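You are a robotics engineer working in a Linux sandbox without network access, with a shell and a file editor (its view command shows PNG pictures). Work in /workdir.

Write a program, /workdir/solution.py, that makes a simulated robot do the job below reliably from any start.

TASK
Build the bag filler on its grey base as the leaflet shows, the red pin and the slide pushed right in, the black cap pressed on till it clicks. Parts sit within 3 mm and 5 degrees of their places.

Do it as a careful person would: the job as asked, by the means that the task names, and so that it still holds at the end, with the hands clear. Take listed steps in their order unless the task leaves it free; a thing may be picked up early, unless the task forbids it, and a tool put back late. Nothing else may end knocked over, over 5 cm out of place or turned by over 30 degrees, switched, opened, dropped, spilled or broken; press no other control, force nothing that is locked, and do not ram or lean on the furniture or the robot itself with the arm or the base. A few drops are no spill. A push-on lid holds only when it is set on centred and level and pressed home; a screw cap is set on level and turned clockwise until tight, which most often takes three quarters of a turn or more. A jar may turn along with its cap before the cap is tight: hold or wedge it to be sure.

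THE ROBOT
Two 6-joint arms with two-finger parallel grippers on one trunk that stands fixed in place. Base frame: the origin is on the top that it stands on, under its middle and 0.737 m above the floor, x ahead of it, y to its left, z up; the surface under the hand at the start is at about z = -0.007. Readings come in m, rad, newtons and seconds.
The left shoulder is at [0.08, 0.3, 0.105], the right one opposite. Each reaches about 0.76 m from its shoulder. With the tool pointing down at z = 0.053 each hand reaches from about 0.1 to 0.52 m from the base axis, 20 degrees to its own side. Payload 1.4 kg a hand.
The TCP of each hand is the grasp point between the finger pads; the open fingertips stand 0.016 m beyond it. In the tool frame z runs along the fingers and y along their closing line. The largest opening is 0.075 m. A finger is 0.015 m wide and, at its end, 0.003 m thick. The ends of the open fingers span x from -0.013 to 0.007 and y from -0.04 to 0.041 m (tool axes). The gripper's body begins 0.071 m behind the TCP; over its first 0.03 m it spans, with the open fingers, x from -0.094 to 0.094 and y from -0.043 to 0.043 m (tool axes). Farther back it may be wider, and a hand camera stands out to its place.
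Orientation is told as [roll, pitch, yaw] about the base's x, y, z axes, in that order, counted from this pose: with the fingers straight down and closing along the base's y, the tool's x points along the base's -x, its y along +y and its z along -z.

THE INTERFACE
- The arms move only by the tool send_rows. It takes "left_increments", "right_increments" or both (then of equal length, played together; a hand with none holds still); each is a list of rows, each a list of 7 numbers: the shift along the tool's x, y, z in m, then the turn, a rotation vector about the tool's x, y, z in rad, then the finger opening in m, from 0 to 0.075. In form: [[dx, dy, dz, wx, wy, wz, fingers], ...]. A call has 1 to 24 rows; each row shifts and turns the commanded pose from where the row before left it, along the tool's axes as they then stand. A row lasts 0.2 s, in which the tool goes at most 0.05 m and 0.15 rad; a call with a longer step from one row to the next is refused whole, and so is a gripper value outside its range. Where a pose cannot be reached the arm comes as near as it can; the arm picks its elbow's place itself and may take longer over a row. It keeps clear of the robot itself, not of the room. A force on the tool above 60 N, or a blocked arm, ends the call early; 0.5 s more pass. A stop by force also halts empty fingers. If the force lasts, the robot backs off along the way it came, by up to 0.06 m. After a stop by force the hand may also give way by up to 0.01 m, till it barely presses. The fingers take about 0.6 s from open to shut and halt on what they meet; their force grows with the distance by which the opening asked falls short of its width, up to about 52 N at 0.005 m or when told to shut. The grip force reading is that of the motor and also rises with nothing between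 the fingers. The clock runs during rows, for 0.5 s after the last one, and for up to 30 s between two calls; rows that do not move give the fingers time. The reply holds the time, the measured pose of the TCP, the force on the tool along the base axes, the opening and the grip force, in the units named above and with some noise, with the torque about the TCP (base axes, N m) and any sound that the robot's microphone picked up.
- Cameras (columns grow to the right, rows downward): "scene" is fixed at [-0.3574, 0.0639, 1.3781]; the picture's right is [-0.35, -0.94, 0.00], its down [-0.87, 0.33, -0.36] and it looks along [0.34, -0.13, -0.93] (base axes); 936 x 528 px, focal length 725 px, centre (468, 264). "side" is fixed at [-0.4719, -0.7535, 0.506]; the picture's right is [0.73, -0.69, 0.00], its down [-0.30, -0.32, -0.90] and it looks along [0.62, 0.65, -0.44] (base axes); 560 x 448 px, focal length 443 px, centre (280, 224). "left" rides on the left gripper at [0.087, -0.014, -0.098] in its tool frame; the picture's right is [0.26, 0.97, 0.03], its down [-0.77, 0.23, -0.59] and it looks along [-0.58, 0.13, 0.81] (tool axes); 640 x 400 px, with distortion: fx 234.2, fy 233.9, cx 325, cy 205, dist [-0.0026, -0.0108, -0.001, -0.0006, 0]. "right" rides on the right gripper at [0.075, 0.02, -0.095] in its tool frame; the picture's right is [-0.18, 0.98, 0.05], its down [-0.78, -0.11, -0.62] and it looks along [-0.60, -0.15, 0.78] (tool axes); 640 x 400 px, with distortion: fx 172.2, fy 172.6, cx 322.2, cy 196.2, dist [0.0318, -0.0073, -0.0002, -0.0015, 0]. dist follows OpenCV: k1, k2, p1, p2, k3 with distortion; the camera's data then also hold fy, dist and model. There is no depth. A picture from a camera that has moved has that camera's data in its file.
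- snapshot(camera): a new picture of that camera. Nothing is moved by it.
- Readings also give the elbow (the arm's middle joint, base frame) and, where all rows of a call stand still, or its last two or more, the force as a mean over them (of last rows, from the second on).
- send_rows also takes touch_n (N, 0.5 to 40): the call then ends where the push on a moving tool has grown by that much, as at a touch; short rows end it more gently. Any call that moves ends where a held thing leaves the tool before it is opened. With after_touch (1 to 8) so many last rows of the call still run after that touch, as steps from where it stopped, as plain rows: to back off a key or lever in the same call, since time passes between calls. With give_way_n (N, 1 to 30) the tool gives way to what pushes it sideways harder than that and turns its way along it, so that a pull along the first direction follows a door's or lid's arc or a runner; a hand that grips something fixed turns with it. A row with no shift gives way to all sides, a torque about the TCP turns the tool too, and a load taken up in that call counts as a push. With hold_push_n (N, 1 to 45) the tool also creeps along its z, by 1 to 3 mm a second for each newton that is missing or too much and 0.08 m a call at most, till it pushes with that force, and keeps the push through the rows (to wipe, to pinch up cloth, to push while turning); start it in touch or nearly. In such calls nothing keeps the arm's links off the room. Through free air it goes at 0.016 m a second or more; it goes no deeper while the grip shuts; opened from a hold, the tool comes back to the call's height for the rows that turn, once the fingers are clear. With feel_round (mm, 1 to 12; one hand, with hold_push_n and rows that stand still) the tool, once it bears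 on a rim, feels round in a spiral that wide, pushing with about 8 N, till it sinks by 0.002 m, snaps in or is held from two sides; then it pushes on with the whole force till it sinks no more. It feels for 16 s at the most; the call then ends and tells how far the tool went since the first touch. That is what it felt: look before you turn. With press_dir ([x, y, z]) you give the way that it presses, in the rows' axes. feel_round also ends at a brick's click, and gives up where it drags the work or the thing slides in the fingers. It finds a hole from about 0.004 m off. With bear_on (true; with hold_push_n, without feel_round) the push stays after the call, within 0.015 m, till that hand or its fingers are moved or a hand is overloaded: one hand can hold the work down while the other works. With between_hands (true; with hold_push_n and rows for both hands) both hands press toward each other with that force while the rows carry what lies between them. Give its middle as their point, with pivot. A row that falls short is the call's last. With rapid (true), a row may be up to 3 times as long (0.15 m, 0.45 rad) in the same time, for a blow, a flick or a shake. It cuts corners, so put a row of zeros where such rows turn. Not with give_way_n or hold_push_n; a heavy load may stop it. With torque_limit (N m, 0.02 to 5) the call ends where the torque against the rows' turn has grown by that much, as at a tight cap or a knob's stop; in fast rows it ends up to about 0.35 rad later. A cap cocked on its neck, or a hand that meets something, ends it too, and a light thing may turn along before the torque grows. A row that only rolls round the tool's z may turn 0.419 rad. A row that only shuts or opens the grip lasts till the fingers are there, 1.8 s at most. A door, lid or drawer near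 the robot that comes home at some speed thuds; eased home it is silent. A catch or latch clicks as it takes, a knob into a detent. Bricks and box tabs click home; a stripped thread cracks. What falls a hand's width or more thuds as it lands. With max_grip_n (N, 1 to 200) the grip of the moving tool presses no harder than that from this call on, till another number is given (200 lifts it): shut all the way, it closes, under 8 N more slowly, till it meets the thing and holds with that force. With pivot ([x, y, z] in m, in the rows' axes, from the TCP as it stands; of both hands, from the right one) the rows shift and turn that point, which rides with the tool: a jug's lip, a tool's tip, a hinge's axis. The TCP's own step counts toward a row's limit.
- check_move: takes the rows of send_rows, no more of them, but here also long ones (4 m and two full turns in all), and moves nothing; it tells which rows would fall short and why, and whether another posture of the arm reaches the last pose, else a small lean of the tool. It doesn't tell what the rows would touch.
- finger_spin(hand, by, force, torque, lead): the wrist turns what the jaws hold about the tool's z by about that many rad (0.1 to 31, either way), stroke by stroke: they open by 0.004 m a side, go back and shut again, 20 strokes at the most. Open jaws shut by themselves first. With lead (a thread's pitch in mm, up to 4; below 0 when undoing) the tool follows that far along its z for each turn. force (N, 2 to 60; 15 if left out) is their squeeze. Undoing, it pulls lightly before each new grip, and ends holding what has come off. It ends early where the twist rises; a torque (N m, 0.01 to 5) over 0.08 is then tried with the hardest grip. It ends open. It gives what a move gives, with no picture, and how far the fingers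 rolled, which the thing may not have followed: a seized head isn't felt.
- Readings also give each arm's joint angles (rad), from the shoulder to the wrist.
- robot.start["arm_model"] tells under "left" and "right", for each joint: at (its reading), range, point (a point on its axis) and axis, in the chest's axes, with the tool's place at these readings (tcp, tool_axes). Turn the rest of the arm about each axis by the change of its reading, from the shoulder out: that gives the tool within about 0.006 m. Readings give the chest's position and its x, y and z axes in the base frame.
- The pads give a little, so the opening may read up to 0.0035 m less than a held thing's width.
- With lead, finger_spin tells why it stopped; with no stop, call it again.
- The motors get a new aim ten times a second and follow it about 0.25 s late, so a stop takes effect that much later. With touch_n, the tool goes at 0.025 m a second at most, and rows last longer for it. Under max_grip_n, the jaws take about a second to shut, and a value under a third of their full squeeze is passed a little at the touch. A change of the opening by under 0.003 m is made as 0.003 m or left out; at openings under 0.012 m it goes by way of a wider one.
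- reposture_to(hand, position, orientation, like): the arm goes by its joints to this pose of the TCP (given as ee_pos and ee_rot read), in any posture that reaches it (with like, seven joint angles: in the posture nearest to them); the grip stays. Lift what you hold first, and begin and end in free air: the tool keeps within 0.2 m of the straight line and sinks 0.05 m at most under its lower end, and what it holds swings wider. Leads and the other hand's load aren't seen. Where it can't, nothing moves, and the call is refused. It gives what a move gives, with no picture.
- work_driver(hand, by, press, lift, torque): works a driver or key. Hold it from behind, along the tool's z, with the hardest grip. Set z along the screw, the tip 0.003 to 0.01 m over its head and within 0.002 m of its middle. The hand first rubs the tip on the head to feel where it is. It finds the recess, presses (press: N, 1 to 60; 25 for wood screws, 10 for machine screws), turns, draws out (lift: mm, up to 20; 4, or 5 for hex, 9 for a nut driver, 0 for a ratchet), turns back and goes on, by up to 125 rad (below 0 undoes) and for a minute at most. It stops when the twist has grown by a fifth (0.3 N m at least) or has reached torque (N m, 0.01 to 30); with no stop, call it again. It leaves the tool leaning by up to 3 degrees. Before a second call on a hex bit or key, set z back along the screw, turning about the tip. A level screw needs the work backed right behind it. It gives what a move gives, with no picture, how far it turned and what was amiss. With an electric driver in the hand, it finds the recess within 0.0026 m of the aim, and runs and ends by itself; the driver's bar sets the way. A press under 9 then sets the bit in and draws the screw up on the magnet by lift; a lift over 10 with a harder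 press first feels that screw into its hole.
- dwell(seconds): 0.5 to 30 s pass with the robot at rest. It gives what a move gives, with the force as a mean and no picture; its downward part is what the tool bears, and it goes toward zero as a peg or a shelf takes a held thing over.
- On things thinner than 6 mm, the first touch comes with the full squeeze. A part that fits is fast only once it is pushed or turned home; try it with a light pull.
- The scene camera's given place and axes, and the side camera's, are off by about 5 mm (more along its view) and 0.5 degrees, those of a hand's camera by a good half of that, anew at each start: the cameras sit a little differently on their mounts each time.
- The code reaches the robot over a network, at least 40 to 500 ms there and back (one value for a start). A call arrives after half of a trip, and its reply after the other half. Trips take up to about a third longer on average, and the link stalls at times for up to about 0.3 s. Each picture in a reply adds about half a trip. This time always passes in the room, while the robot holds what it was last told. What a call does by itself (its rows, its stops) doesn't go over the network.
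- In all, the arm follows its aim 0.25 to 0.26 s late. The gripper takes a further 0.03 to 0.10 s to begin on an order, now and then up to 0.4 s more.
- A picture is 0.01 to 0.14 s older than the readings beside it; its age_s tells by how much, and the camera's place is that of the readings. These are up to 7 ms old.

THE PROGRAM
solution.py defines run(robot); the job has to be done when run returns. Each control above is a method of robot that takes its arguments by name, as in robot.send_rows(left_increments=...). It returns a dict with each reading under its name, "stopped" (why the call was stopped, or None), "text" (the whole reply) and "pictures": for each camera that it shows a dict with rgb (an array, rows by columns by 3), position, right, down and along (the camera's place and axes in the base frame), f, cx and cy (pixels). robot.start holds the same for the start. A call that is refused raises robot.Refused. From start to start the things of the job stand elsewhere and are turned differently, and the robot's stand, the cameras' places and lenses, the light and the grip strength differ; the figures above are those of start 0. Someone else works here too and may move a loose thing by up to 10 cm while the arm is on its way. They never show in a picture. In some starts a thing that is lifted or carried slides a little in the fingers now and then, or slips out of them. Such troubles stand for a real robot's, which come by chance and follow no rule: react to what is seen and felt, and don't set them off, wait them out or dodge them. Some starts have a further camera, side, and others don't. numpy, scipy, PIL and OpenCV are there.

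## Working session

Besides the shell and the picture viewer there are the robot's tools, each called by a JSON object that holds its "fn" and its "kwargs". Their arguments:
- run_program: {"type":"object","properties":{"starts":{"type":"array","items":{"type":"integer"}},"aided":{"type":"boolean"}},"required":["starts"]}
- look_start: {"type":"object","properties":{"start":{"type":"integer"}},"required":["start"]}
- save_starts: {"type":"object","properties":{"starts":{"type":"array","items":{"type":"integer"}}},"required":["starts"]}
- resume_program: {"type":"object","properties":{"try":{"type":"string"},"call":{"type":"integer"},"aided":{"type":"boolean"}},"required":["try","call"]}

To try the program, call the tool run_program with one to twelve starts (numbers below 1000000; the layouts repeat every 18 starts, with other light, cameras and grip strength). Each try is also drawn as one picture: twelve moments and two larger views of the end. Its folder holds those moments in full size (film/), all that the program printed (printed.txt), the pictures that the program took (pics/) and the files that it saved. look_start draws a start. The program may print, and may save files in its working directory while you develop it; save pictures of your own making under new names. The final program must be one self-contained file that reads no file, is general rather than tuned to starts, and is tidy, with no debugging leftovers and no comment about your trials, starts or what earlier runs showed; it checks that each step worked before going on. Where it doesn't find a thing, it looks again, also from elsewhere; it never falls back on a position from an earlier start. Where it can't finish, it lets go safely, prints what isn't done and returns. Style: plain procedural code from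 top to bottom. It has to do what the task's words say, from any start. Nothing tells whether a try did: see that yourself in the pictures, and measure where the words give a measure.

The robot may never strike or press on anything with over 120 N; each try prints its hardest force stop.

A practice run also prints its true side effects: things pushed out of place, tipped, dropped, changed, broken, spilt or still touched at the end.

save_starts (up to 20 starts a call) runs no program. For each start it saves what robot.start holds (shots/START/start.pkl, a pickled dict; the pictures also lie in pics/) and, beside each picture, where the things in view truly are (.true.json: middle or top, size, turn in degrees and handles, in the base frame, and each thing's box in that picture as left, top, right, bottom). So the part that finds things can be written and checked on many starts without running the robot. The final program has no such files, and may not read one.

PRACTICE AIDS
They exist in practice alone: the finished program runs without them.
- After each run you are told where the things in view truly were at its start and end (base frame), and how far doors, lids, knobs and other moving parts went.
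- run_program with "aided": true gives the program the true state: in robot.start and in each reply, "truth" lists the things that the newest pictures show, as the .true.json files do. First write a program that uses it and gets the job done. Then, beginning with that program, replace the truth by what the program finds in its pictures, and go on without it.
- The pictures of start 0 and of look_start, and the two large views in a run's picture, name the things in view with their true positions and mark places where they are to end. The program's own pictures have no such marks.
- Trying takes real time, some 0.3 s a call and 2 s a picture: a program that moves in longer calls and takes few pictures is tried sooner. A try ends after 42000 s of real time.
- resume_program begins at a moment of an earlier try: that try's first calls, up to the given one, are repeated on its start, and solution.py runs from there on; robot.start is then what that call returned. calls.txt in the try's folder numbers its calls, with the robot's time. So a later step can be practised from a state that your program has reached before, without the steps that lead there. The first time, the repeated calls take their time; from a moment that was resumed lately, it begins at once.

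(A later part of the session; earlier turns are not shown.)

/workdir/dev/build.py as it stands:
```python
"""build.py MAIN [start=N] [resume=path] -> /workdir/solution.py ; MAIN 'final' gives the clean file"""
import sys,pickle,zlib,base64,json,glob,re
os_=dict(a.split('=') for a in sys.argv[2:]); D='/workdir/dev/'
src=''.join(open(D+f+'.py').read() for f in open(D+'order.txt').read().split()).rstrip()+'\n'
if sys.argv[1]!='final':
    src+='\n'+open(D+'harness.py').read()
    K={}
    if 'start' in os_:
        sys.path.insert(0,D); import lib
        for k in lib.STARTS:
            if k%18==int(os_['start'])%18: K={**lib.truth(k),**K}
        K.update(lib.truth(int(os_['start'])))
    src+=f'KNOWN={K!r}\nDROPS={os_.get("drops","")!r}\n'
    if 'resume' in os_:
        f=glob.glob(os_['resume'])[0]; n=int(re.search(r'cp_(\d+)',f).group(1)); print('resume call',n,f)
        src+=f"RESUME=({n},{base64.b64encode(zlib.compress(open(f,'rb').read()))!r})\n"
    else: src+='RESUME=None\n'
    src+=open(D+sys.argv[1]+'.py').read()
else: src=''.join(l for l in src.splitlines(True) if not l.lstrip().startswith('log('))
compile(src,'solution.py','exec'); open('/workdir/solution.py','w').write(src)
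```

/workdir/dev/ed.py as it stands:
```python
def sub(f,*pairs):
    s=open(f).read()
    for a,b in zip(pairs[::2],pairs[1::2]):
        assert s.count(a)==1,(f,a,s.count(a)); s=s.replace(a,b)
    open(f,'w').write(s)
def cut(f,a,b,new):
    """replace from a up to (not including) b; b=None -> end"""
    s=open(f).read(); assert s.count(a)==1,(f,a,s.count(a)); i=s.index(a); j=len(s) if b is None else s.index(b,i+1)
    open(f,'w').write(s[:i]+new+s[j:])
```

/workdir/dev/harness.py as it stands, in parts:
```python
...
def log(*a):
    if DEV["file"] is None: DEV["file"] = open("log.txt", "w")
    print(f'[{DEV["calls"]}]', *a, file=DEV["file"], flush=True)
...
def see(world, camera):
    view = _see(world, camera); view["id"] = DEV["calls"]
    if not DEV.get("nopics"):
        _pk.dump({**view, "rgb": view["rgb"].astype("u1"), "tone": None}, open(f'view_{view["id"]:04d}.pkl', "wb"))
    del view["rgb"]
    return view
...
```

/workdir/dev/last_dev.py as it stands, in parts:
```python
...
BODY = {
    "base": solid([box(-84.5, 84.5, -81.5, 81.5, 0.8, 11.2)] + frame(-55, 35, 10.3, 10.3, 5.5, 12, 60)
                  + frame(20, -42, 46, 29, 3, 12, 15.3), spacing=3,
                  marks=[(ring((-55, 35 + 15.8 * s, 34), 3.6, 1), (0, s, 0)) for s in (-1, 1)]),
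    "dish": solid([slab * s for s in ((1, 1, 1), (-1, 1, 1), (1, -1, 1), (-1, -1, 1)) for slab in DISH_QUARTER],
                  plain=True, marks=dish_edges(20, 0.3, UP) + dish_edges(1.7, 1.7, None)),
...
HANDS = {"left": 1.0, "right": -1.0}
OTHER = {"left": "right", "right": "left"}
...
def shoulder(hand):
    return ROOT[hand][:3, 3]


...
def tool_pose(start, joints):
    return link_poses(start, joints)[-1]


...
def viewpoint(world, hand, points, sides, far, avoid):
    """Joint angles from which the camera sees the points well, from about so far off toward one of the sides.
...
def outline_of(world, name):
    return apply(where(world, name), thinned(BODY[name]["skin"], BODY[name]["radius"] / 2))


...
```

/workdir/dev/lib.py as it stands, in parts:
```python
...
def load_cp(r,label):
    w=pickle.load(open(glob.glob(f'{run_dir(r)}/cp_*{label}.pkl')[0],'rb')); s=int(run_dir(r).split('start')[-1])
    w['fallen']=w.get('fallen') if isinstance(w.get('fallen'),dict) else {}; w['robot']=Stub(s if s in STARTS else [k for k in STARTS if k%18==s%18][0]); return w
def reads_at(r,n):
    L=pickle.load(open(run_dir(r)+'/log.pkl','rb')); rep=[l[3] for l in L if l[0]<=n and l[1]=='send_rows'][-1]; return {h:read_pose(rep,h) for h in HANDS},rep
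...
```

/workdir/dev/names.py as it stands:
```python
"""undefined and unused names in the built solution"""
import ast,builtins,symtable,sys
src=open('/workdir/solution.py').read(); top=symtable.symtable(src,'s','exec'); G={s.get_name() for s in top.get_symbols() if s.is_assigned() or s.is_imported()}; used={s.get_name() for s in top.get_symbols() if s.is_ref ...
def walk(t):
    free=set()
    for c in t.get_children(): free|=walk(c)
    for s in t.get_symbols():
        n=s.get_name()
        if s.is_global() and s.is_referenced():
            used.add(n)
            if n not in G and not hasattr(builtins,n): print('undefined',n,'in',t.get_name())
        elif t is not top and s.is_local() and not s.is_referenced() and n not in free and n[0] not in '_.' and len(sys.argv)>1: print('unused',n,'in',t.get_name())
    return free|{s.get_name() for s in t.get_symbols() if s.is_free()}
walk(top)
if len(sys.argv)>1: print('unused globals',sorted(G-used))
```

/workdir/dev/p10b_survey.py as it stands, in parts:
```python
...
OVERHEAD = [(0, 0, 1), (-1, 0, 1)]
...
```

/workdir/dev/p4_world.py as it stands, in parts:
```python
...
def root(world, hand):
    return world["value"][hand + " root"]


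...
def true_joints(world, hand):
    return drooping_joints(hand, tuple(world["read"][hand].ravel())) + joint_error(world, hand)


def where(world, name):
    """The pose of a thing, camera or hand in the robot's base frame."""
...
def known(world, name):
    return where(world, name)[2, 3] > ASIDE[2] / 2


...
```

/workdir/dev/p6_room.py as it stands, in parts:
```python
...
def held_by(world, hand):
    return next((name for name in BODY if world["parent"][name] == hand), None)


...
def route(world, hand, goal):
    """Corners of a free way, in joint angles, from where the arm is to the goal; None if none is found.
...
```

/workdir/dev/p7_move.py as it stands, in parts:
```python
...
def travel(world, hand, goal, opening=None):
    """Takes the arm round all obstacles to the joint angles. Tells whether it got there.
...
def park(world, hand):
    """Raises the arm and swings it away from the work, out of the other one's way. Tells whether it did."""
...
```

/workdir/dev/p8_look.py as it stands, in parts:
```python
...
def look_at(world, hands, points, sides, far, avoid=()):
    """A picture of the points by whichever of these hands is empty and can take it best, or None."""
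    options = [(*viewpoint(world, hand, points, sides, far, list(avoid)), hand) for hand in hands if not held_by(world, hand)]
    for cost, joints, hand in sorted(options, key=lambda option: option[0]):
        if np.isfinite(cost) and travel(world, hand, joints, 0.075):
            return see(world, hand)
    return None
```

```bash
cd /workdir/dev; cat lib.py | head -80; ls ../runs/043_start231/ | head -30; cat p6_room.py
```

```text
import pickle,json,glob,os,sys,time
ORDER=open('/workdir/dev/order.txt').read().split()
for f in ORDER: exec(compile(open(f'/workdir/dev/{f}.py').read(),f,'exec'))
np.set_printoptions(precision=2,suppress=True,linewidth=200)
TRUE={'base':'filler base','dish':'spill dish','column':'filler column','pin':'red locking pin','head':'filler head','cap':'column cap','spout':'bag spout','slide':'portion slide','cover':'slide cover','hopper':'cracker hopper','lid':'hopper lid','board':'filler parts board','leaflet':'filler leaflet'}
def truth(s):
    out={}
    for f in glob.glob(f'/workdir/shots/{s}/pics/*.true.json'):
        for t in json.load(open(f))['things']: out[t['name']]=t
    return {n:out[k] for n,k in TRUE.items() if k in out}
def true_pose(n,t):
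    R=turn(2,np.radians(t['yaw']))
    if n=='pin': R=R@turn(0,-np.pi/2)
    return shift(t['centre'])@R@shift(-BODY[n]['middle'])
class Stub:
    def __init__(s,n): s.start=pickle.load(open(f'/workdir/shots/{n}/start.pkl','rb'))
STARTS=sorted(int(f.split('/')[-2]) for f in glob.glob('/workdir/shots/*/start.pkl'))
def tile(ims,w):
    ims=list(ims)
    while len(ims)%w: ims.append(np.zeros_like(ims[0]))
    return np.vstack([np.hstack(ims[i:i+w]) for i in range(0,len(ims),w)])
def draw(world,view,names,px=360,centre=None,size=None,label='',dots=True):
    cam=where(world,view['camera']); n=names[0]
    c=apply(where(world,n),BODY[n]['middle']) if centre is None else centre; size=size or BODY[n]['radius']*2.3+.01
    e=cam[:3,3]; z=unit(c-e); x=unit(np.cross(z,[0.001,0,1])); y=np.cross(z,x)
    a,b=np.meshgrid(*[np.linspace(-size/2,size/2,px)]*2)
    uv=project(view,apply(inv(cam),c+a[...,None]*x+b[...,None]*y)); im=sample(view['rgb'],uv)*in_picture(view,uv,0)[...,None]
    im=((im.clip(0,255)/255)**0.65*255).astype('u1')[...,::-1].copy()
    for k,(n,o,P,T) in enumerate(edge_pieces(world,view,shapes_of([n for n in names if known(world,n)])) if dots else []):
        d=apply(where(world,n),P)-e; d=d/(d@z)[:,None]*np.linalg.norm(c-e)
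        for u,v in zip(d@x,d@y): cv2.circle(im,(int(((u/size+.5)*(px-1))*16),int(((v/size+.5)*(px-1))*16)),12,[(255,0,255),(0,200,0),(0,120,255)][k%3],-1,cv2.LINE_AA,4)
    cv2.putText(im,str(label),(4,16),0,0.5,(0,0,0),3); cv2.putText(im,str(label),(4,16),0,0.5,(0,255,255),1)
    return im
U=np.array([1e3]*3+[57.3]*3)
LAYOUTS=[0,1,2,3,4,5,24,7,8,9,10,11,12,13,14,15,16,17]
def true_world(s):
    w=new_world(Stub(s)); T={}
    for k in STARTS:
        if k%18==s%18: T={**truth(k),**T}
    T.update(truth(s)); z=T['base']['foot_top_z'][0]; w['value']['table']=shift(0,0,z); d=spread(1,1,.3,.2,.2,1)
    for n,t in T.items():
        p=true_pose(n,t)
        if n=='column' and t['tilt']>45: p=shift(t['centre'])@turn(2,np.radians(t['yaw']))@turn(0,np.pi/2)@shift(-BODY[n]['middle'])
        if n in('board','leaflet'): p[2,3]=z
        believe(w,n,'table',shift(0,0,-z)@p,d)
    if 'board' not in T: believe(w,'board','table',shift(where(w,'pin')[:3,3]*[1,1,0])@turn(2,np.radians(T['pin']['yaw']))@shift(.0705,.126,0),d)
    if 'leaflet' not in T: believe(w,'leaflet','table',shift(where(w,'base')[:3,3]*[1,1,0]+[.33,0,0])@turn(2,-1.62),d)
    w['doubtful']=set(); w['rightmost']=min(p[1,3] for _,p in placed(w)); return w
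def plot(series,w=420,h=300,xl=None,yl=None,label=''):
    im=np.full((h,w,3),255,'u1'); A=np.vstack([np.c_[x,y] for x,y in series]); xl=xl or (A[:,0].min(),A[:,0].max()); yl=yl or (A[:,1].min(),A[:,1].max())
    P=lambda x,y:(int((np.clip(x,*xl)-xl[0])/(xl[1]-xl[0])*(w-20)+10),int(h-10-(np.clip(y,*yl)-yl[0])/(yl[1]-yl[0])*(h-20)))
    cv2.line(im,P(0,yl[0]),P(0,yl[1]),(200,)*3); cv2.line(im,P(xl[0],0),P(xl[1],0),(200,)*3); cv2.rectangle(im,(0,0),(w-1,h-1),(0,0,0))
    for k,(x,y) in enumerate(series):
        for a,b in zip(x,y): cv2.circle(im,P(a,b),2,[(200,0,0),(0,0,220),(0,150,0),(0,0,0)][k%4],-1)
    cv2.putText(im,f'{label} x{xl[0]:.2g}..{xl[1]:.2g} y{yl[0]:.2g}..{yl[1]:.2g}',(6,14),0,0.45,(0,0,0)); return im
def run_dir(r): return sorted(glob.glob(f'/workdir/runs/{r}*'))[0]
def load_view(r,i):
    v=pickle.load(open(f'{run_dir(r)}/view_{i:04d}.pkl','rb')); v['rgb']=v['rgb'].astype('f4'); v['tone']=np.sqrt(cv2.GaussianBlur(v['rgb'],(0,0),0.6)+8)*8; return v
def load_fits(r):
    out=[]; f=open(f'{run_dir(r)}/fits.pkl','rb')
    while f.peek(1):
        i,names,m,b,a,T=pickle.load(f); b['cov']=b['cov'].astype(float); out.append(dict(id=i,names=names,match=m,before=b,after={**b,**a},truth=T))
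    return out
def show(r,items,px=400,cols=4,dots=True):
    """items: (view id, names[, centre offset in first's frame (mm), size mm])"""
    F=load_fits(r); ims=[]
    for it in items:
        f=[f for f in F if f['id']==it[0]][-1]; v=load_view(r,it[0]); w={**f['after'],'read':v['read']}; names=it[1].split('+')
        c,s=(apply(where(w,names[0]),np.array(it[2])*MM),it[3]*MM) if len(it)>2 else (None,None)
        for d in ([0,1] if dots==2 else [dots]): ims.append(draw(w,v,names,px,c,s,f"{it[0]} {f['match']:.2f}",d))
    cv2.imwrite('/workdir/v/a.png',tile(ims,cols))
def load_survey(s):
    st,V,T=pickle.load(open(glob.glob(f'/workdir/runs/*_start{s}/survey.pkl')[-1],'rb'))
    for v in V: v['rgb']=cv2.imdecode(v['rgb'],1).astype('f4'); v['tone']=np.sqrt(cv2.GaussianBlur(v['rgb'],(0,0),0.6)+8)*8
    r=Stub.__new__(Stub); r.start=st; return r,V,{**truth(s),**T}
def joint_log(r):
    """per send_rows call: n, hand, commanded joints per row, measured joints before and after, reply"""
    L=pickle.load(open(run_dir(r)+'/log.pkl','rb')); out=[]; aim={}; last={}
    s=int(run_dir(r).split('start')[-1]); 
    if os.path.exists(run_dir(r)+'/start.pkl'): st=pickle.load(open(run_dir(r)+'/start.pkl','rb'))
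calls.txt
cp_0040_dish.pkl
cp_0074_column.pkl
cp_0113_pin.pkl
cp_0176_end.pkl
film
film.png
fits.pkl
log.pkl
log.txt
pics
printed.txt
solution.py
view_0001.pkl
view_0005.pkl
view_0007.pkl
view_0008.pkl
view_0010.pkl
view_0012.pkl
view_0013.pkl
view_0015.pkl
view_0017.pkl
view_0018.pkl
view_0020.pkl
view_0022.pkl
view_0023.pkl
view_0025.pkl
view_0027.pkl
view_0028.pkl
view_0030.pkl
# ---------------------------------------------------------------- room to move

def balls(radius, centres):
    return np.c_[np.array(centres, float), np.full(len(centres), radius)] * MM


LINK_BALLS = {1: balls(52, [(0, 0, z) for z in range(130, 280, 45)]),
              2: balls(48, [(x, 0, 55) for x in range(0, 250, 49)]),
              3: balls(46, [(35, 0, 10), (74, 0, 0), (74, 0, 50), (20, 0, 45)])}
PALM_BALLS = np.vstack([balls(20, [(x, y, -71) for x in (-80, -56, -32, -8) for y in (-27, 0, 27)]),
                        balls(36, [(-44, 0, z) for z in (-105, -130, -155)])])
BAY = solid([box(-900, -500, -900, 500, -50, 900), box(-900, 1200, 105, 500, -50, 900),
             box(590, 1200, -125, 105, -50, 280)], plain=True, spacing=100)
TABLE = solid([box(-2000, 2000, -2000, 2000, -500, 0)], plain=True, spacing=500)


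def hand_balls(world, hand, opening):
    """Balls that cover the gripper and its camera, in the tool's frame."""
    camera = apply(world["mount"][hand], np.array([(-4, 6, -18), (-4, 6, -3)]) * MM) / MM
    fingers = [FINGER[side]["skin"] / MM + [0, side * opening / MM / 2, 0] for side in FINGER]
    stalk = np.linspace(camera[0], (-11, 0, -135), 8)[1:]
    return np.vstack([PALM_BALLS, balls(16, camera), balls(11, stalk), balls(0, np.vstack(fingers))])


def held_by(world, hand):
    return next((name for name in BODY if world["parent"][name] == hand), None)


def wall_offset(world):
    """How far the side wall of the leaflet's bay must lie beyond its nearest possible place.

    It is well beyond all things as they are laid out, and just beyond those that get near it later."""
    ends = [(body["radius"] if "wall" in world and body["radius"] < 0.09 else 0.09)
            - apply(inv(where(world, "leaflet")) @ pose, body["middle"])[0] for body, pose in placed(world) + STAND]
    return max(world.get("wall", 0.0), max(ends) - 0.5)


def surroundings(world, leave_out=()):
    """All that stands still, as (body, pose); the table comes last."""
    things = placed(world, list(leave_out) + [held_by(world, hand) for hand in HANDS]) + STAND
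    if known(world, "leaflet"):
        things.append((BAY, where(world, "leaflet") @ shift(-wall_offset(world), 0, 0)))
    return things + [(TABLE, where(world, "table"))]


def other_arm(world, hand):
    other = OTHER[hand]
    held = held_by(world, other)
    return (gripper(where(world, other), world["opening"][other]) + arm_links(world, other)
            + [(CAMERA, where(world, other + " camera"))] + ([(BODY[held], where(world, held))] if held else []))


def gaps(things, points, radii, far=0.05):
    """For each set of balls, the least gap to the things, up to far."""
    flat, reach = points.reshape(-1, 3), np.broadcast_to(radii, points.shape[:-1]).ravel()
    result, squares = np.full(len(flat), far), np.einsum("ij,ij->i", flat, flat)
    for body, pose in things:
        middle = apply(pose, body["middle"])
        near = np.flatnonzero(squares - 2 * flat @ middle + middle @ middle < (body["radius"] + reach + far) ** 2)
        for some in (near[batch] for batch in batches(len(near), 20000)):
            result[some] = np.minimum(result[some], distance(body, apply(inv(pose), flat[some])) - reach[some])
    return result.reshape(points.shape[:-1]).min(-1)


def headroom(world, hand, joints, carried):
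    """For each row of joint angles, how high the balls are over the tallest thing whose place is in doubt."""
    tops = [BODY[name]["corners"][:, 2].max() for name in world["doubtful"]]
    if "base" in world["doubtful"]:
        tops += [apply(inv(where(world, "base")) @ where(world, name), BODY[name]["corners"])[:, 2].max() for name in world["built"]]
    lowest = (apply(tool_pose(root(world, hand), joints), carried[:, :3])[..., 2] - carried[:, 3]).min(1)
    return lowest - where(world, "table")[2, 3] - max(tops, default=0.0)


def shoulder_room(world, hand, joints, carried):
    """For each row of joint angles, the least gap between the balls and the zones round the arms' feet and shoulders
    that the robot keeps out of. Each zone is what lies within a radius of a box. The wrist keeps off the swing's axis."""
    links = link_poses(ROOT[hand], joints - joint_error(world, hand))
    zones = [(links[0], (8, 0, -3), (0, 27, 0), 41), (links[1], (0, 0, 22), (0, 0, 22), 51),
             (links[1], (0, 0, 132), (0, 0, 132), 42), (ROOT[OTHER[hand]], (0, 0, 0), (15, 15, 0), 55)]
    zones += [(ROOT[side], (0, 0, -63), (11, 85, 0), 35) for side in HANDS]
    result = (inv(links[0]) @ links[4])[:, None, 0, 3] - 0.05
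    for pose, middle, half, radius in zones:
        beyond = np.maximum(np.abs(apply(inv(pose) @ links[-1], carried[:, :3]) / MM - middle) - half, 0)
        result = np.minimum(result, (np.sqrt(np.einsum("...i,...i", beyond, beyond)) - radius) * MM - carried[:, 3])
    return result.min(1)


def room(world, hand, joints, carried, things):
    """For each row of joint angles, the least gap between the things and the arm with the balls that it carries."""
    links, sets = link_poses(root(world, hand), joints), {**LINK_BALLS, -1: carried}
    points = np.concatenate([apply(links[i], some[:, :3]) for i, some in sets.items()], 1)
    radii = np.concatenate([some[:, 3] for some in sets.values()])
    return np.minimum(gaps(things, points, radii), shoulder_room(world, hand, joints, carried))


def carried_by(world, hand, opening):
    carried, held = hand_balls(world, hand, opening), held_by(world, hand)
    if held:
        carried = np.vstack([carried, balls(0, apply(world["value"][held], BODY[held]["skin"]) / MM)])
    return carried


def reachable(world, hand, joints, spare=0.0):
    return joint_room(joints - joint_error(world, hand)) > spare


def densely(start, end, step=0.02):
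    return np.linspace(start, end, int(np.abs(end - start).max() / step) + 2)


def shortest_way(nodes, passable):
    """The nodes along the shortest passable way from the first node to the second one, or None."""
    lengths, checked = np.linalg.norm((nodes[:, None] - nodes) * [1, 1, 1, 0.6, 0.6, 0.3], axis=2) ** 1.3 + 0.1, set()
    for _ in range(120):
        before, way = dijkstra(lengths, indices=1, return_predecessors=True)[1], [0]
        while before[way[-1]] >= 0:
            way.append(before[way[-1]])
        if way[-1] != 1:
            break
        for a, b in zip(way, way[1:]):
            if (a, b) not in checked and not passable(densely(nodes[a], nodes[b], 0.04)[1:]).all():
                lengths[a, b] = lengths[b, a] = np.inf
                break
            checked.add((a, b))
        else:
            return nodes[way]
    return None


def route(world, hand, goal):
    """Corners of a free way, in joint angles, from where the arm is to the goal; None if none is found.

    The way may be as tight as its ends are, and has to widen with the distance from them."""
    ends = np.array([true_joints(world, hand), goal])
    carried, things = carried_by(world, hand, world["opening"][hand]), surroundings(world) + other_arm(world, hand)
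    tight, low = room(world, hand, ends, carried, things), headroom(world, hand, ends, carried)

    def free(joints):
        offsets = tool_pose(root(world, hand), joints)[:, None] - tool_pose(root(world, hand), ends)
        wider = slope * np.linalg.norm(offsets * [0.07, 0.07, 0.07, 1], axis=(2, 3))
        gap, height = (np.maximum(tight, 0) + wider).min(1), (low + 2 * wider).min(1)
        return ((room(world, hand, joints, carried, things) > np.minimum(gap - 2.5 * MM, 0.018))
                & (headroom(world, hand, joints, carried) > np.minimum(height - 2.5 * MM, 0.038)))

    for width, slope in ((0.5, 0.25), (1.0, 0.15), (1.5, 0.06)) if tight[1] > -2.5 * MM else ():
        if free(densely(*ends, 0.04)[1:]).all():
            return ends
        share = np.clip(world["dice"].uniform(-0.4, 1.4, (160, 1)), 0, 1)
        detour = world["dice"].normal([0, -0.3, -0.15, 0.1, 0, 0], [0.2, 0.3, 0.3, 0.3, 0.2, 0.2], (160, 6))
        nodes = ends[0] + share * (ends[1] - ends[0]) + width * detour * world["dice"].uniform(0.3, 1, (160, 1))
        nodes = nodes[reachable(world, hand, nodes, 0.05)]
        corners = shortest_way(np.vstack([ends, nodes[free(nodes)]]), free)
        if corners is not None:
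            return corners
    return None
```

```bash
cd /workdir/dev; sed -n 80,140p lib.py; cat m6.py; grep -v "base+" ../runs/043_start231/log.txt | tail -50 | cut -c1-170
```

```text
    if os.path.exists(run_dir(r)+'/start.pkl'): st=pickle.load(open(run_dir(r)+'/start.pkl','rb'))
    else: st={h:read_pose(Stub(s).start,h) for h in HANDS}
    aim=dict(st); last=dict(st)
    for n,name,kw,rep in L:
        if name!='send_rows': continue
        h='left' if 'left_increments' in kw else 'right'; P=[aim[h]]
        for row in kw[h+'_increments']: P.append(P[-1]@nudged(np.eye(4),np.array(row[:6])))
        now=read_pose(rep,h); out.append((n,h,joints_for(h,np.array(P)),joints_for(h,last[h]),joints_for(h,now),rep)); last[h]=now
        aim[h]=now if rep['stopped'] or 'out of reach' in rep['text'] else P[-1]
    return out
def joint_read(rep,h):
    q=np.array(rep[h+'_joint angles']); s=HANDS[h]; return np.array([-s*q[0],q[1],q[3]-np.pi/2,q[4],s*(q[5]-np.pi/2),-s*q[6]])
def load_cp(r,label):
    w=pickle.load(open(glob.glob(f'{run_dir(r)}/cp_*{label}.pkl')[0],'rb')); s=int(run_dir(r).split('start')[-1])
    w['fallen']=w.get('fallen') if isinstance(w.get('fallen'),dict) else {}; w['robot']=Stub(s if s in STARTS else [k for k in STARTS if k%18==s%18][0]); return w
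def reads_at(r,n):
    L=pickle.load(open(run_dir(r)+'/log.pkl','rb')); rep=[l[3] for l in L if l[0]<=n and l[1]=='send_rows'][-1]; return {h:read_pose(rep,h) for h in HANDS},rep
def log(*a): print(*a)
def truth_at(r,c,n):
    out=None
    for k,name,kw,rep in pickle.load(open(run_dir(r)+'/log.pkl','rb')):
        if k<=c and rep.get('truth'):
            for t in (rep['truth']['things'] if isinstance(rep['truth'],dict) else rep['truth']):
                if t['name']==TRUE[n]: out=(t['centre'],t['tilt'],t['yaw'])
    return out
_run, _build_in, _survey, _new_world, _find, _locate, _find_hole = run, build_in, survey, new_world, find, locate, find_hole
def build_in(world, name):
    if name in world["built"]: return True
    checkpoint(world, name)
    if name == DEV.get("until"): raise SystemExit
    return _build_in(world, name)
def survey(world):
    if RESUME:
        for h in HANDS:
            if held_by(world, h): let_go(world, h, 0.033)
        return []
    r = _survey(world); log("survey", r, [np.degrees(world["value"][h + " error"]) for h in HANDS], world["value"]["table"][2, 3] * 1e3); return r
def new_world(robot):
    DEV["world"] = restored(robot) if RESUME else _new_world(robot); return DEV["world"]
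def find(world, name, *a, **k):
    m = DEV.get("mute"); DEV["mute"] = 1; t = _time.time(); q = _find(world, name, *a, **k); DEV["mute"] = m
    log(" find", name, f"{q:.2f} {_time.time() - t:.0f}s", where(world, name)[:3, 3] * 1e3); return q
def locate(world, name, *a):
    r = _locate(world, name, *a)
    if not r: log(" locate FAILED", name)
    return r
def find_hole(world):
    r = _find_hole(world); log(" hole", r); return r
def run(robot):
    try:
        _run(Logged(robot))
    except BaseException:
        import traceback; log(traceback.format_exc()); print("CRASH")
    for c in robot.start["pictures"]:
        if c not in HANDS: Logged(robot).snapshot(camera=c)
    checkpoint(DEV["world"], "end"); finish()
_send = send
def send(world, hand, aims):
    name = held_by(world, hand); plan = DEV.get("drops", {}).get(name)
    if plan:
        if plan[0] < len(aims):
            k = plan.pop(0) + 1
            if _send(world, hand, aims[:k]): return "stopped"
            log("DROP", name, (where(world, name) - goal_of(world, name))[:3, 3] * 1e3)
            world["robot"].send_rows(**{hand + "_increments": [[0] * 6 + [min(0.075, world["opening"][hand] + 0.016)]] * 2})
            _send(world, hand, np.array([world["aim"][hand]] * 3)); aims = aims[k - 1:]
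        else: plan[0] -= len(aims)
    return _send(world, hand, aims)
_run2 = run
def run(robot):
    dice = np.random.default_rng(1 if RESUME else int(abs(robot.start["pictures"]["scene"]["position"][0]) * 1e6))
    DEV["drops"] = {n: [int(dice.integers(8, 34)) for _ in range(DROPS.split(",").count(n))] for n in PARTS}
    _run2(robot)
[91]  see l91 column 84 84 84 38 moved [0.4 -0.1 -0.1 0.1 -0.5 0.0] err [2.0 0.0 1.2] yaw -0.7 tilt 0.9/1
[93]  see l93 column 80 80 79 47 moved [0.2 0.1 0.1 0.1 -0.1 0.1] err [-1.3 0.5 1.4] yaw -0.4 tilt 7.4/7
[100]  see r100,r98,l96 column 81/83/74 83/83/80 80/83/80 62/61/40 moved [2.6 0.8 -2.8 0.3 -0.1 -0.3] err [0.8 0.8 1.3] yaw -0.4 tilt 0.4/1
[101]  hover [-2.8 3.2 53.9 4.4 4.3 -0.1]
[102]  touch [-2.9 4.2 49.0 4.9 4.8 0.1]
[103]  drag  [-0.8 -0.4 45.7 4.2 4.6 0.6]
[104]  erect [-0.6 -0.7 42.6 -0.4 0.0 0.4]
[105]  push  [-0.4 -0.5 10.9 -0.1 0.1 0.5] [1.9, -2.5, -0.6]
[106]  push  [-0.5 -0.3 0.4 0.1 0.2 0.6] [2.9, -4.6, 2.1]
[107]  relax [-1.0 -1.0 0.3 0.1 0.2 0.7]
[111]  clings? [37.2 29.0] 78.72578496594444
[113]  see l112,r113 column 79/84 74/78 70/76 moved [-1.3 -0.7 0.3 0.0 0.5 -1.0] err [-0.1 1.7 0.4] yaw -0.7 tilt 0.2/0
[113] let go True [0.2 -0.1 0.3 0.0 -0.2 -0.2] 0.15036844267268118
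[113] let go True [0.2 -0.1 0.3 0.0 -0.2 -0.2] 0.15036844267268118
[113] == checkpoint pin 463s
[115]  find pin 0.00 0s [138.9 328.1 -5005.1]
[116]  find pin 0.00 0s [138.9 328.1 -5005.1]
[120]  find pin 0.90 0s [138.9 328.1 19.4]
[122]  see r122 board 75 76 moved [-0.1 0.0 -0.0 -0.0 -0.0 -0.0] err [-0.0 0.8 -0.4] yaw -0.6 tilt 0.4/0
[122]  see r122 pin 73 70 moved [-0.8 0.2 -0.0 -0.2 0.7 0.5] err [-1.1 2.0 -0.1] yaw -0.1 tilt 90.8/90
[122] head left cost 4.9 spots 1 [-13.6 46.5 58.7] [-0.0 0.3 -1.0] [-1.0 -0.0 0.0]
[128]  see l128 head 76 78 moved [0.1 0.0 -0.0 -0.1 0.1 -0.0] err [0.4 2.0 -0.5] yaw 0.5 tilt 0.2/0
[130]  see l130 head 74 75 moved [-0.0 -0.0 -0.0 -0.1 0.0 -0.0] err [0.4 2.1 -0.5] yaw 0.5 tilt 0.3/0
[136]  see l136 head 79 78 78 29 moved [0.1 0.1 0.1 -0.0 0.2 -0.1] err [1.4 2.5 1.0] yaw -0.5 tilt 0.7/0
[136] set down
[138]  see l138 head 73 73 73 30 moved [0.1 1.6 -1.2 1.8 0.1 0.1] err [-2.7 0.5 0.8] yaw -0.3 tilt 7.1/7
[140]  see l140 head 74 74 75 28 moved [-0.0 0.1 -0.1 0.2 0.0 -0.0] err [-2.1 0.7 0.9] yaw -0.5 tilt 13.7/14
[147]  clings? [17.9 20.5] 73.17697714603143
[150]  see l150 head 78 78 moved [-1.3 1.2 -0.8 0.7 0.3 -0.1] err [-2.2 1.8 -0.4] yaw -0.3 tilt 14.7/15
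[152]  find pin 0.00 0s [138.2 328.6 -5005.1]
[155]  find pin 0.90 0s [139.0 328.4 19.3]
[156]  find pin 0.90 0s [139.0 328.4 19.3]
[157]  find pin 0.90 0s [139.0 328.4 19.3]
[159]  see r159 board 76 76 moved [-0.0 0.0 0.1 -0.1 -0.0 0.0] err [0.1 1.0 -0.3] yaw -0.6 tilt 0.3/0
[159]  see r159 pin 74 74 moved [-0.8 0.1 -0.2 -0.2 0.6 0.4] err [-0.8 2.1 -0.2] yaw -0.2 tilt 90.8/90
[160]  find pin 0.90 0s [139.0 328.5 19.3]
[161]  find pin 0.90 0s [139.0 328.5 19.3]
[162]  find pin 0.90 0s [139.0 328.5 19.3]
[163]  find pin 0.90 0s [139.0 328.5 19.3]
[164]  find pin 0.90 0s [139.0 328.5 19.3]
[165]  find pin 0.90 1s [139.0 328.5 19.3]
[166]  find pin 0.90 0s [139.0 328.5 19.3]
[167]  find pin 0.90 1s [139.0 328.5 19.3]
[168]  find pin 0.90 0s [139.0 328.5 19.3]
[170]  see r170 board 79 79 moved [0.1 0.0 0.0 -0.0 0.0 -0.0] err [0.2 1.0 -0.2] yaw -0.6 tilt 0.3/0
[170]  see r170 pin 73 72 moved [-1.3 0.2 0.4 0.3 -1.1 -0.4] err [-1.2 1.8 1.3] yaw -1.0 tilt 89.0/90
[171]  find pin 0.90 1s [139.0 328.5 19.3]
[171]  locate FAILED pin
[176] == checkpoint end 675s
[176] end 675s 78 pics
```

```bash
cd /workdir/dev; export OMP_NUM_THREADS=1 OPENBLAS_NUM_THREADS=1; cat > t.py <<'E'
exec(open('lib.py').read())
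w=load_cp('043_start231','end')
print(known(w,'pin'), w['doubtful'], where(w,'pin')[:3,3], shoulder('left'))
for n in (113,150,160,176):
    w['read'],rep=reads_at('043_start231',n)
    print(n,[true_joints(w,h) for h in HANDS])
    for h in HANDS:
        for alone in (0,1):
            _o=other_arm
            if alone: other_arm=lambda *a:[]
            res=[]
            for k in range(3):
                c,j=viewpoint(w,h,outline_of(w,'pin'),OVERHEAD,0.17+BODY['pin']['radius']/2,[])
                if j is None: res.append(None); continue
                eye=(tool_pose(root(w,h),j)@w['value'][h+' camera'])[:3,3]
                res.append((round(c,1),round(np.linalg.norm(eye-where(w,'pin')[:3,3]),2),route(w,h,j) is not None))
            other_arm=_o
            print('  ',h,alone,res)
E
python3 t.py
```

```text
True {'pin'} [0.14 0.33 0.02] [0.06 0.3  0.1 ]
113 [array([-1.01,  0.31, -0.27,  1.22,  0.6 , -1.06]), array([ 0.25, -0.37,  1.36, -0.64,  0.67,  1.15])]
   left 0 [None, None, None]
   left 1 [None, None, None]
   right 0 [(np.float64(9.7), np.float64(0.48), False), (np.float64(6.9), np.float64(0.46), False), (np.float64(7.7), np.float64(0.32), False)]
   right 1 [(np.float64(2.5), np.float64(0.23), True), (np.float64(2.5), np.float64(0.25), True), (np.float64(2.8), np.float64(0.25), True)]
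150 [array([-1.55,  0.19,  0.07,  1.4 ,  0.21,  1.3 ]), array([ 0.01, -0.16, -0.83,  1.09, -0.02, -0.  ])]
   left 0 [None, None, None]
   left 1 [None, None, None]
   right 0 [(np.float64(8.9), np.float64(0.5), True), None, None]
   right 1 [(np.float64(2.8), np.float64(0.24), True), (np.float64(3.6), np.float64(0.29), True), (np.float64(2.7), np.float64(0.29), True)]
160 [array([-1.55,  0.19,  0.07,  1.4 ,  0.21,  1.3 ]), array([ 0.67,  0.11,  0.16,  0.93,  0.88, -1.02])]
   left 0 [None, None, None]
   left 1 [None, None, None]
   right 0 [(np.float64(9.4), np.float64(0.5), True), (np.float64(9.6), np.float64(0.49), True), (np.float64(8.9), np.float64(0.49), True)]
   right 1 [(np.float64(2.6), np.float64(0.22), True), (np.float64(2.6), np.float64(0.24), True), (np.float64(2.8), np.float64(0.26), True)]
176 [array([ 0.31, -0.16, -0.82,  1.1 , -0.01,  0.  ]), array([-0.01, -0.16, -0.83,  1.08,  0.01, -0.  ])]
   left 0 [None, None, None]
   left 1 [None, None, None]
   right 0 [(np.float64(4.0), np.float64(0.26), True), (np.float64(3.6), np.float64(0.27), True), (np.float64(4.5), np.float64(0.28), True)]
   right 1 [(np.float64(2.4), np.float64(0.24), True), (np.float64(2.8), np.float64(0.26), True), (np.float64(1.9), np.float64(0.22), True)]
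```

```bash
cd /workdir/dev; export OMP_NUM_THREADS=1 OPENBLAS_NUM_THREADS=1; python3 - <<'E'
from ed import sub
sub('p8_look.py','''    """A picture of the points by whichever of these hands is empty and can take it best, or None."""
    options = [(*viewpoint(world, hand, points, sides, far, list(avoid)), hand) for hand in hands if not held_by(world, hand)]
    for cost, joints, hand in sorted(options, key=lambda option: option[0]):
        if np.isfinite(cost) and travel(world, hand, joints, 0.075):
            return see(world, hand)
    return None
''','''    """A picture of the points by whichever of these hands is empty and can take it best, or None.

    Before a poor view is put up with, an idle arm that may be in the way is parked."""
    hands = [hand for hand in hands if not held_by(world, hand)]
    idle = [OTHER[hand] for hand in hands if not held_by(world, OTHER[hand])]
    for worst, in_the_way in [(6.0, [])] * bool(idle) + [(np.inf, idle)]:
        for hand in in_the_way:
            park(world, hand)
        options = [(*viewpoint(world, hand, points, sides, far, list(avoid)), hand) for hand in hands]
        log(" viewpoints", worst, np.array([option[0] for option in options]))
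        for cost, joints, hand in sorted(options, key=lambda option: option[0]):
            if cost < worst and travel(world, hand, joints, 0.075):
                return see(world, hand)
    return None
''')
E
python3 build.py m6; python3 names.py; cat harness.py | head -70
```

```text
undefined lead in state
# ======================================================== DEV HARNESS
import pickle as _pk, time as _time, base64 as _b64, zlib as _zl, sys as _sys
np.set_printoptions(linewidth=220, formatter={'float': lambda x: f'{x:.1f}'})
U = np.array([1e3] * 3 + [57.3] * 3)
TRUE={'base':'filler base','dish':'spill dish','column':'filler column','pin':'red locking pin','head':'filler head','cap':'column cap','spout':'bag spout','slide':'portion slide','cover':'slide cover','hopper':'cracker hopper','lid':'hopper lid','board':'filler parts board','leaflet':'filler leaflet'}
DEV = {"calls": 0, "log": [], "fits": [], "pics": 0, "truth": {}, "file": None, "t0": _time.time()}
def log(*a):
    if DEV["file"] is None: DEV["file"] = open("log.txt", "w")
    print(f'[{DEV["calls"]}]', *a, file=DEV["file"], flush=True)
class Logged:
    def __init__(s, robot): s.robot, s.start, s.Refused = robot, robot.start, robot.Refused
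    def __getattr__(s, name):
        def call(**kw):
            r = getattr(s.robot, name)(**kw); DEV["calls"] += 1
            if name == "snapshot": DEV["pics"] += 1
            if r.get("truth"):
                ts = r["truth"]["things"] if isinstance(r["truth"], dict) else r["truth"]
                if name == "snapshot": DEV["truth"] = {n: t for t in ts for n, k in TRUE.items() if k == t["name"]}
            extra = [l for l in r["text"].split("\n") if l.strip() and "joints allow" not in l and not l.startswith(("left_", "right_", "clock", "chest", "stops so far"))] if name != "snapshot" else []
            if extra and not DEV.get("quiet"): log("   ", name, {k: v for k, v in kw.items() if "increments" not in k}, " | ".join(extra)[:400])
            DEV["log"].append((DEV["calls"], name, kw, {k: v for k, v in r.items() if k != "pictures"}))
            return r
        return call
def bare(world): return {k: v for k, v in world.items() if k != "robot"}
def checkpoint(world, label):
    _pk.dump(bare(world), open(f'cp_{DEV["calls"]:04d}_{label}.pkl', "wb")); log("== checkpoint", label, f'{_time.time() - DEV["t0"]:.0f}s')
def restored(robot):
    world = _pk.loads(_zl.decompress(_b64.b64decode(RESUME[1]))); world["robot"] = robot; world["fallen"] = world["fallen"] if isinstance(world.get("fallen"), dict) else {}; world.setdefault("wall", wall_offset(world)); DEV["calls"] = RESUME[0]
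    robot.start = {**robot.start, "pictures": {h: robot.robot.snapshot(camera=h)["pictures"][h] for h in HANDS}}; DEV["calls"] += 2; return world
def true_pose(n, t):
    R = turn(2, np.radians(t['yaw']))
    if n == 'pin': R = R @ turn(0, -np.pi / 2)
    return shift(t['centre']) @ R @ shift(-BODY[n]['middle'])
def off_truth(world, n):
    t = DEV["truth"].get(n)
    if t is None or not known(world, n): return ""
    p = where(world, n); yaw = np.degrees(np.arctan2(p[1, 0], p[0, 0]))
    return f'err {(apply(p, BODY[n]["middle"]) - t["centre"]) * 1e3} yaw {(yaw - t["yaw"] + 45) % 90 - 45:.1f} tilt {np.degrees(np.arccos(np.clip(p[2, 2], -1, 1))):.1f}/{t["tilt"]}'
_see, _fit, _view_of = see, fit, view_of
def view_of(p): return {**_view_of(p), "rgb": p["rgb"]}
def see(world, camera):
    view = _see(world, camera); view["id"] = DEV["calls"]
    if not DEV.get("nopics"):
        _pk.dump({**view, "rgb": view["rgb"].astype("u1"), "tone": None}, open(f'view_{view["id"]:04d}.pkl', "wb"))
    del view["rgb"]
    return view
_rec = recognise
def small(w): return {k: (dict(w[k]) if isinstance(w[k], dict) else w[k].astype("f4") if k == "cov" else w[k]) for k in ("value", "parent", "read", "opening", "mount", "cov")}
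def fit(world, view, shapes):
    match, fitted = _fit(world, view, shapes); DEV.setdefault("m", []).append(match); return match, fitted
def recognise(world, views, names, others=(), **kw):
    before = small(world); was = where(world, names[0]); DEV["m"] = []; ok = _rec(world, views, names, others, **kw)
    if not DEV.get("mute"):
        with open("fits.pkl", "ab") as f:
            for v in views: _pk.dump((v.get("id"), names, max(DEV["m"]), before, {k: v for k, v in small(world).items() if k != "cov"}, DEV["truth"]), f)
        ms = " ".join("/".join(f"{m * 100:.0f}" for m in DEV["m"][i:i + len(views)]) for i in range(0, len(DEV["m"]), len(views)))
        if not (DEV.get("brief") and ok and names[0] == "base"): log(" see", ",".join(v["camera"][0] + str(v.get("id")) for v in views), names[0] + "+" * (len(names) - 1), ms, "moved" if ok else "NOT SEEN", between(was, where(world, names[0])) * U, off_truth(world, names[0]))
    return ok
def finish():
    _pk.dump(DEV["log"], open("log.pkl", "wb")); log("end", f'{_time.time() - DEV["t0"]:.0f}s', DEV["pics"], "pics")
def from_truth(world):
    ts = world["robot"].start["truth"]; ts = ts["things"] if isinstance(ts, dict) else ts
    T = {n: t for t in ts for n, k in TRUE.items() if k == t["name"]}; T = {**KNOWN, **T}
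    z = T["base"]["foot_top_z"][0]; d = spread(5, 5, .3, .2, .2, 2)
    for n, t in T.items():
        p = shift(0, 0, -z) @ true_pose(n, t)
        if n in ("board", "leaflet") or abs(p[2, 3]) < 0.002: p[2, 3] = 0
        believe(world, n, "table", nudged(p, world["dice"].normal(0, 1, 6) * spread(3, 3, 0, 0, 0, 1)), d)
def state(w,h,label,ref=None):
    r=w['reply']; log(label,'pos',between(ref,w['read'][h])*U if ref is not None else '', 'lead',np.degrees(lead(w,h)),'F',np.array(r.get(h+'_mean force',r[h+'_wrist_force'])))
```

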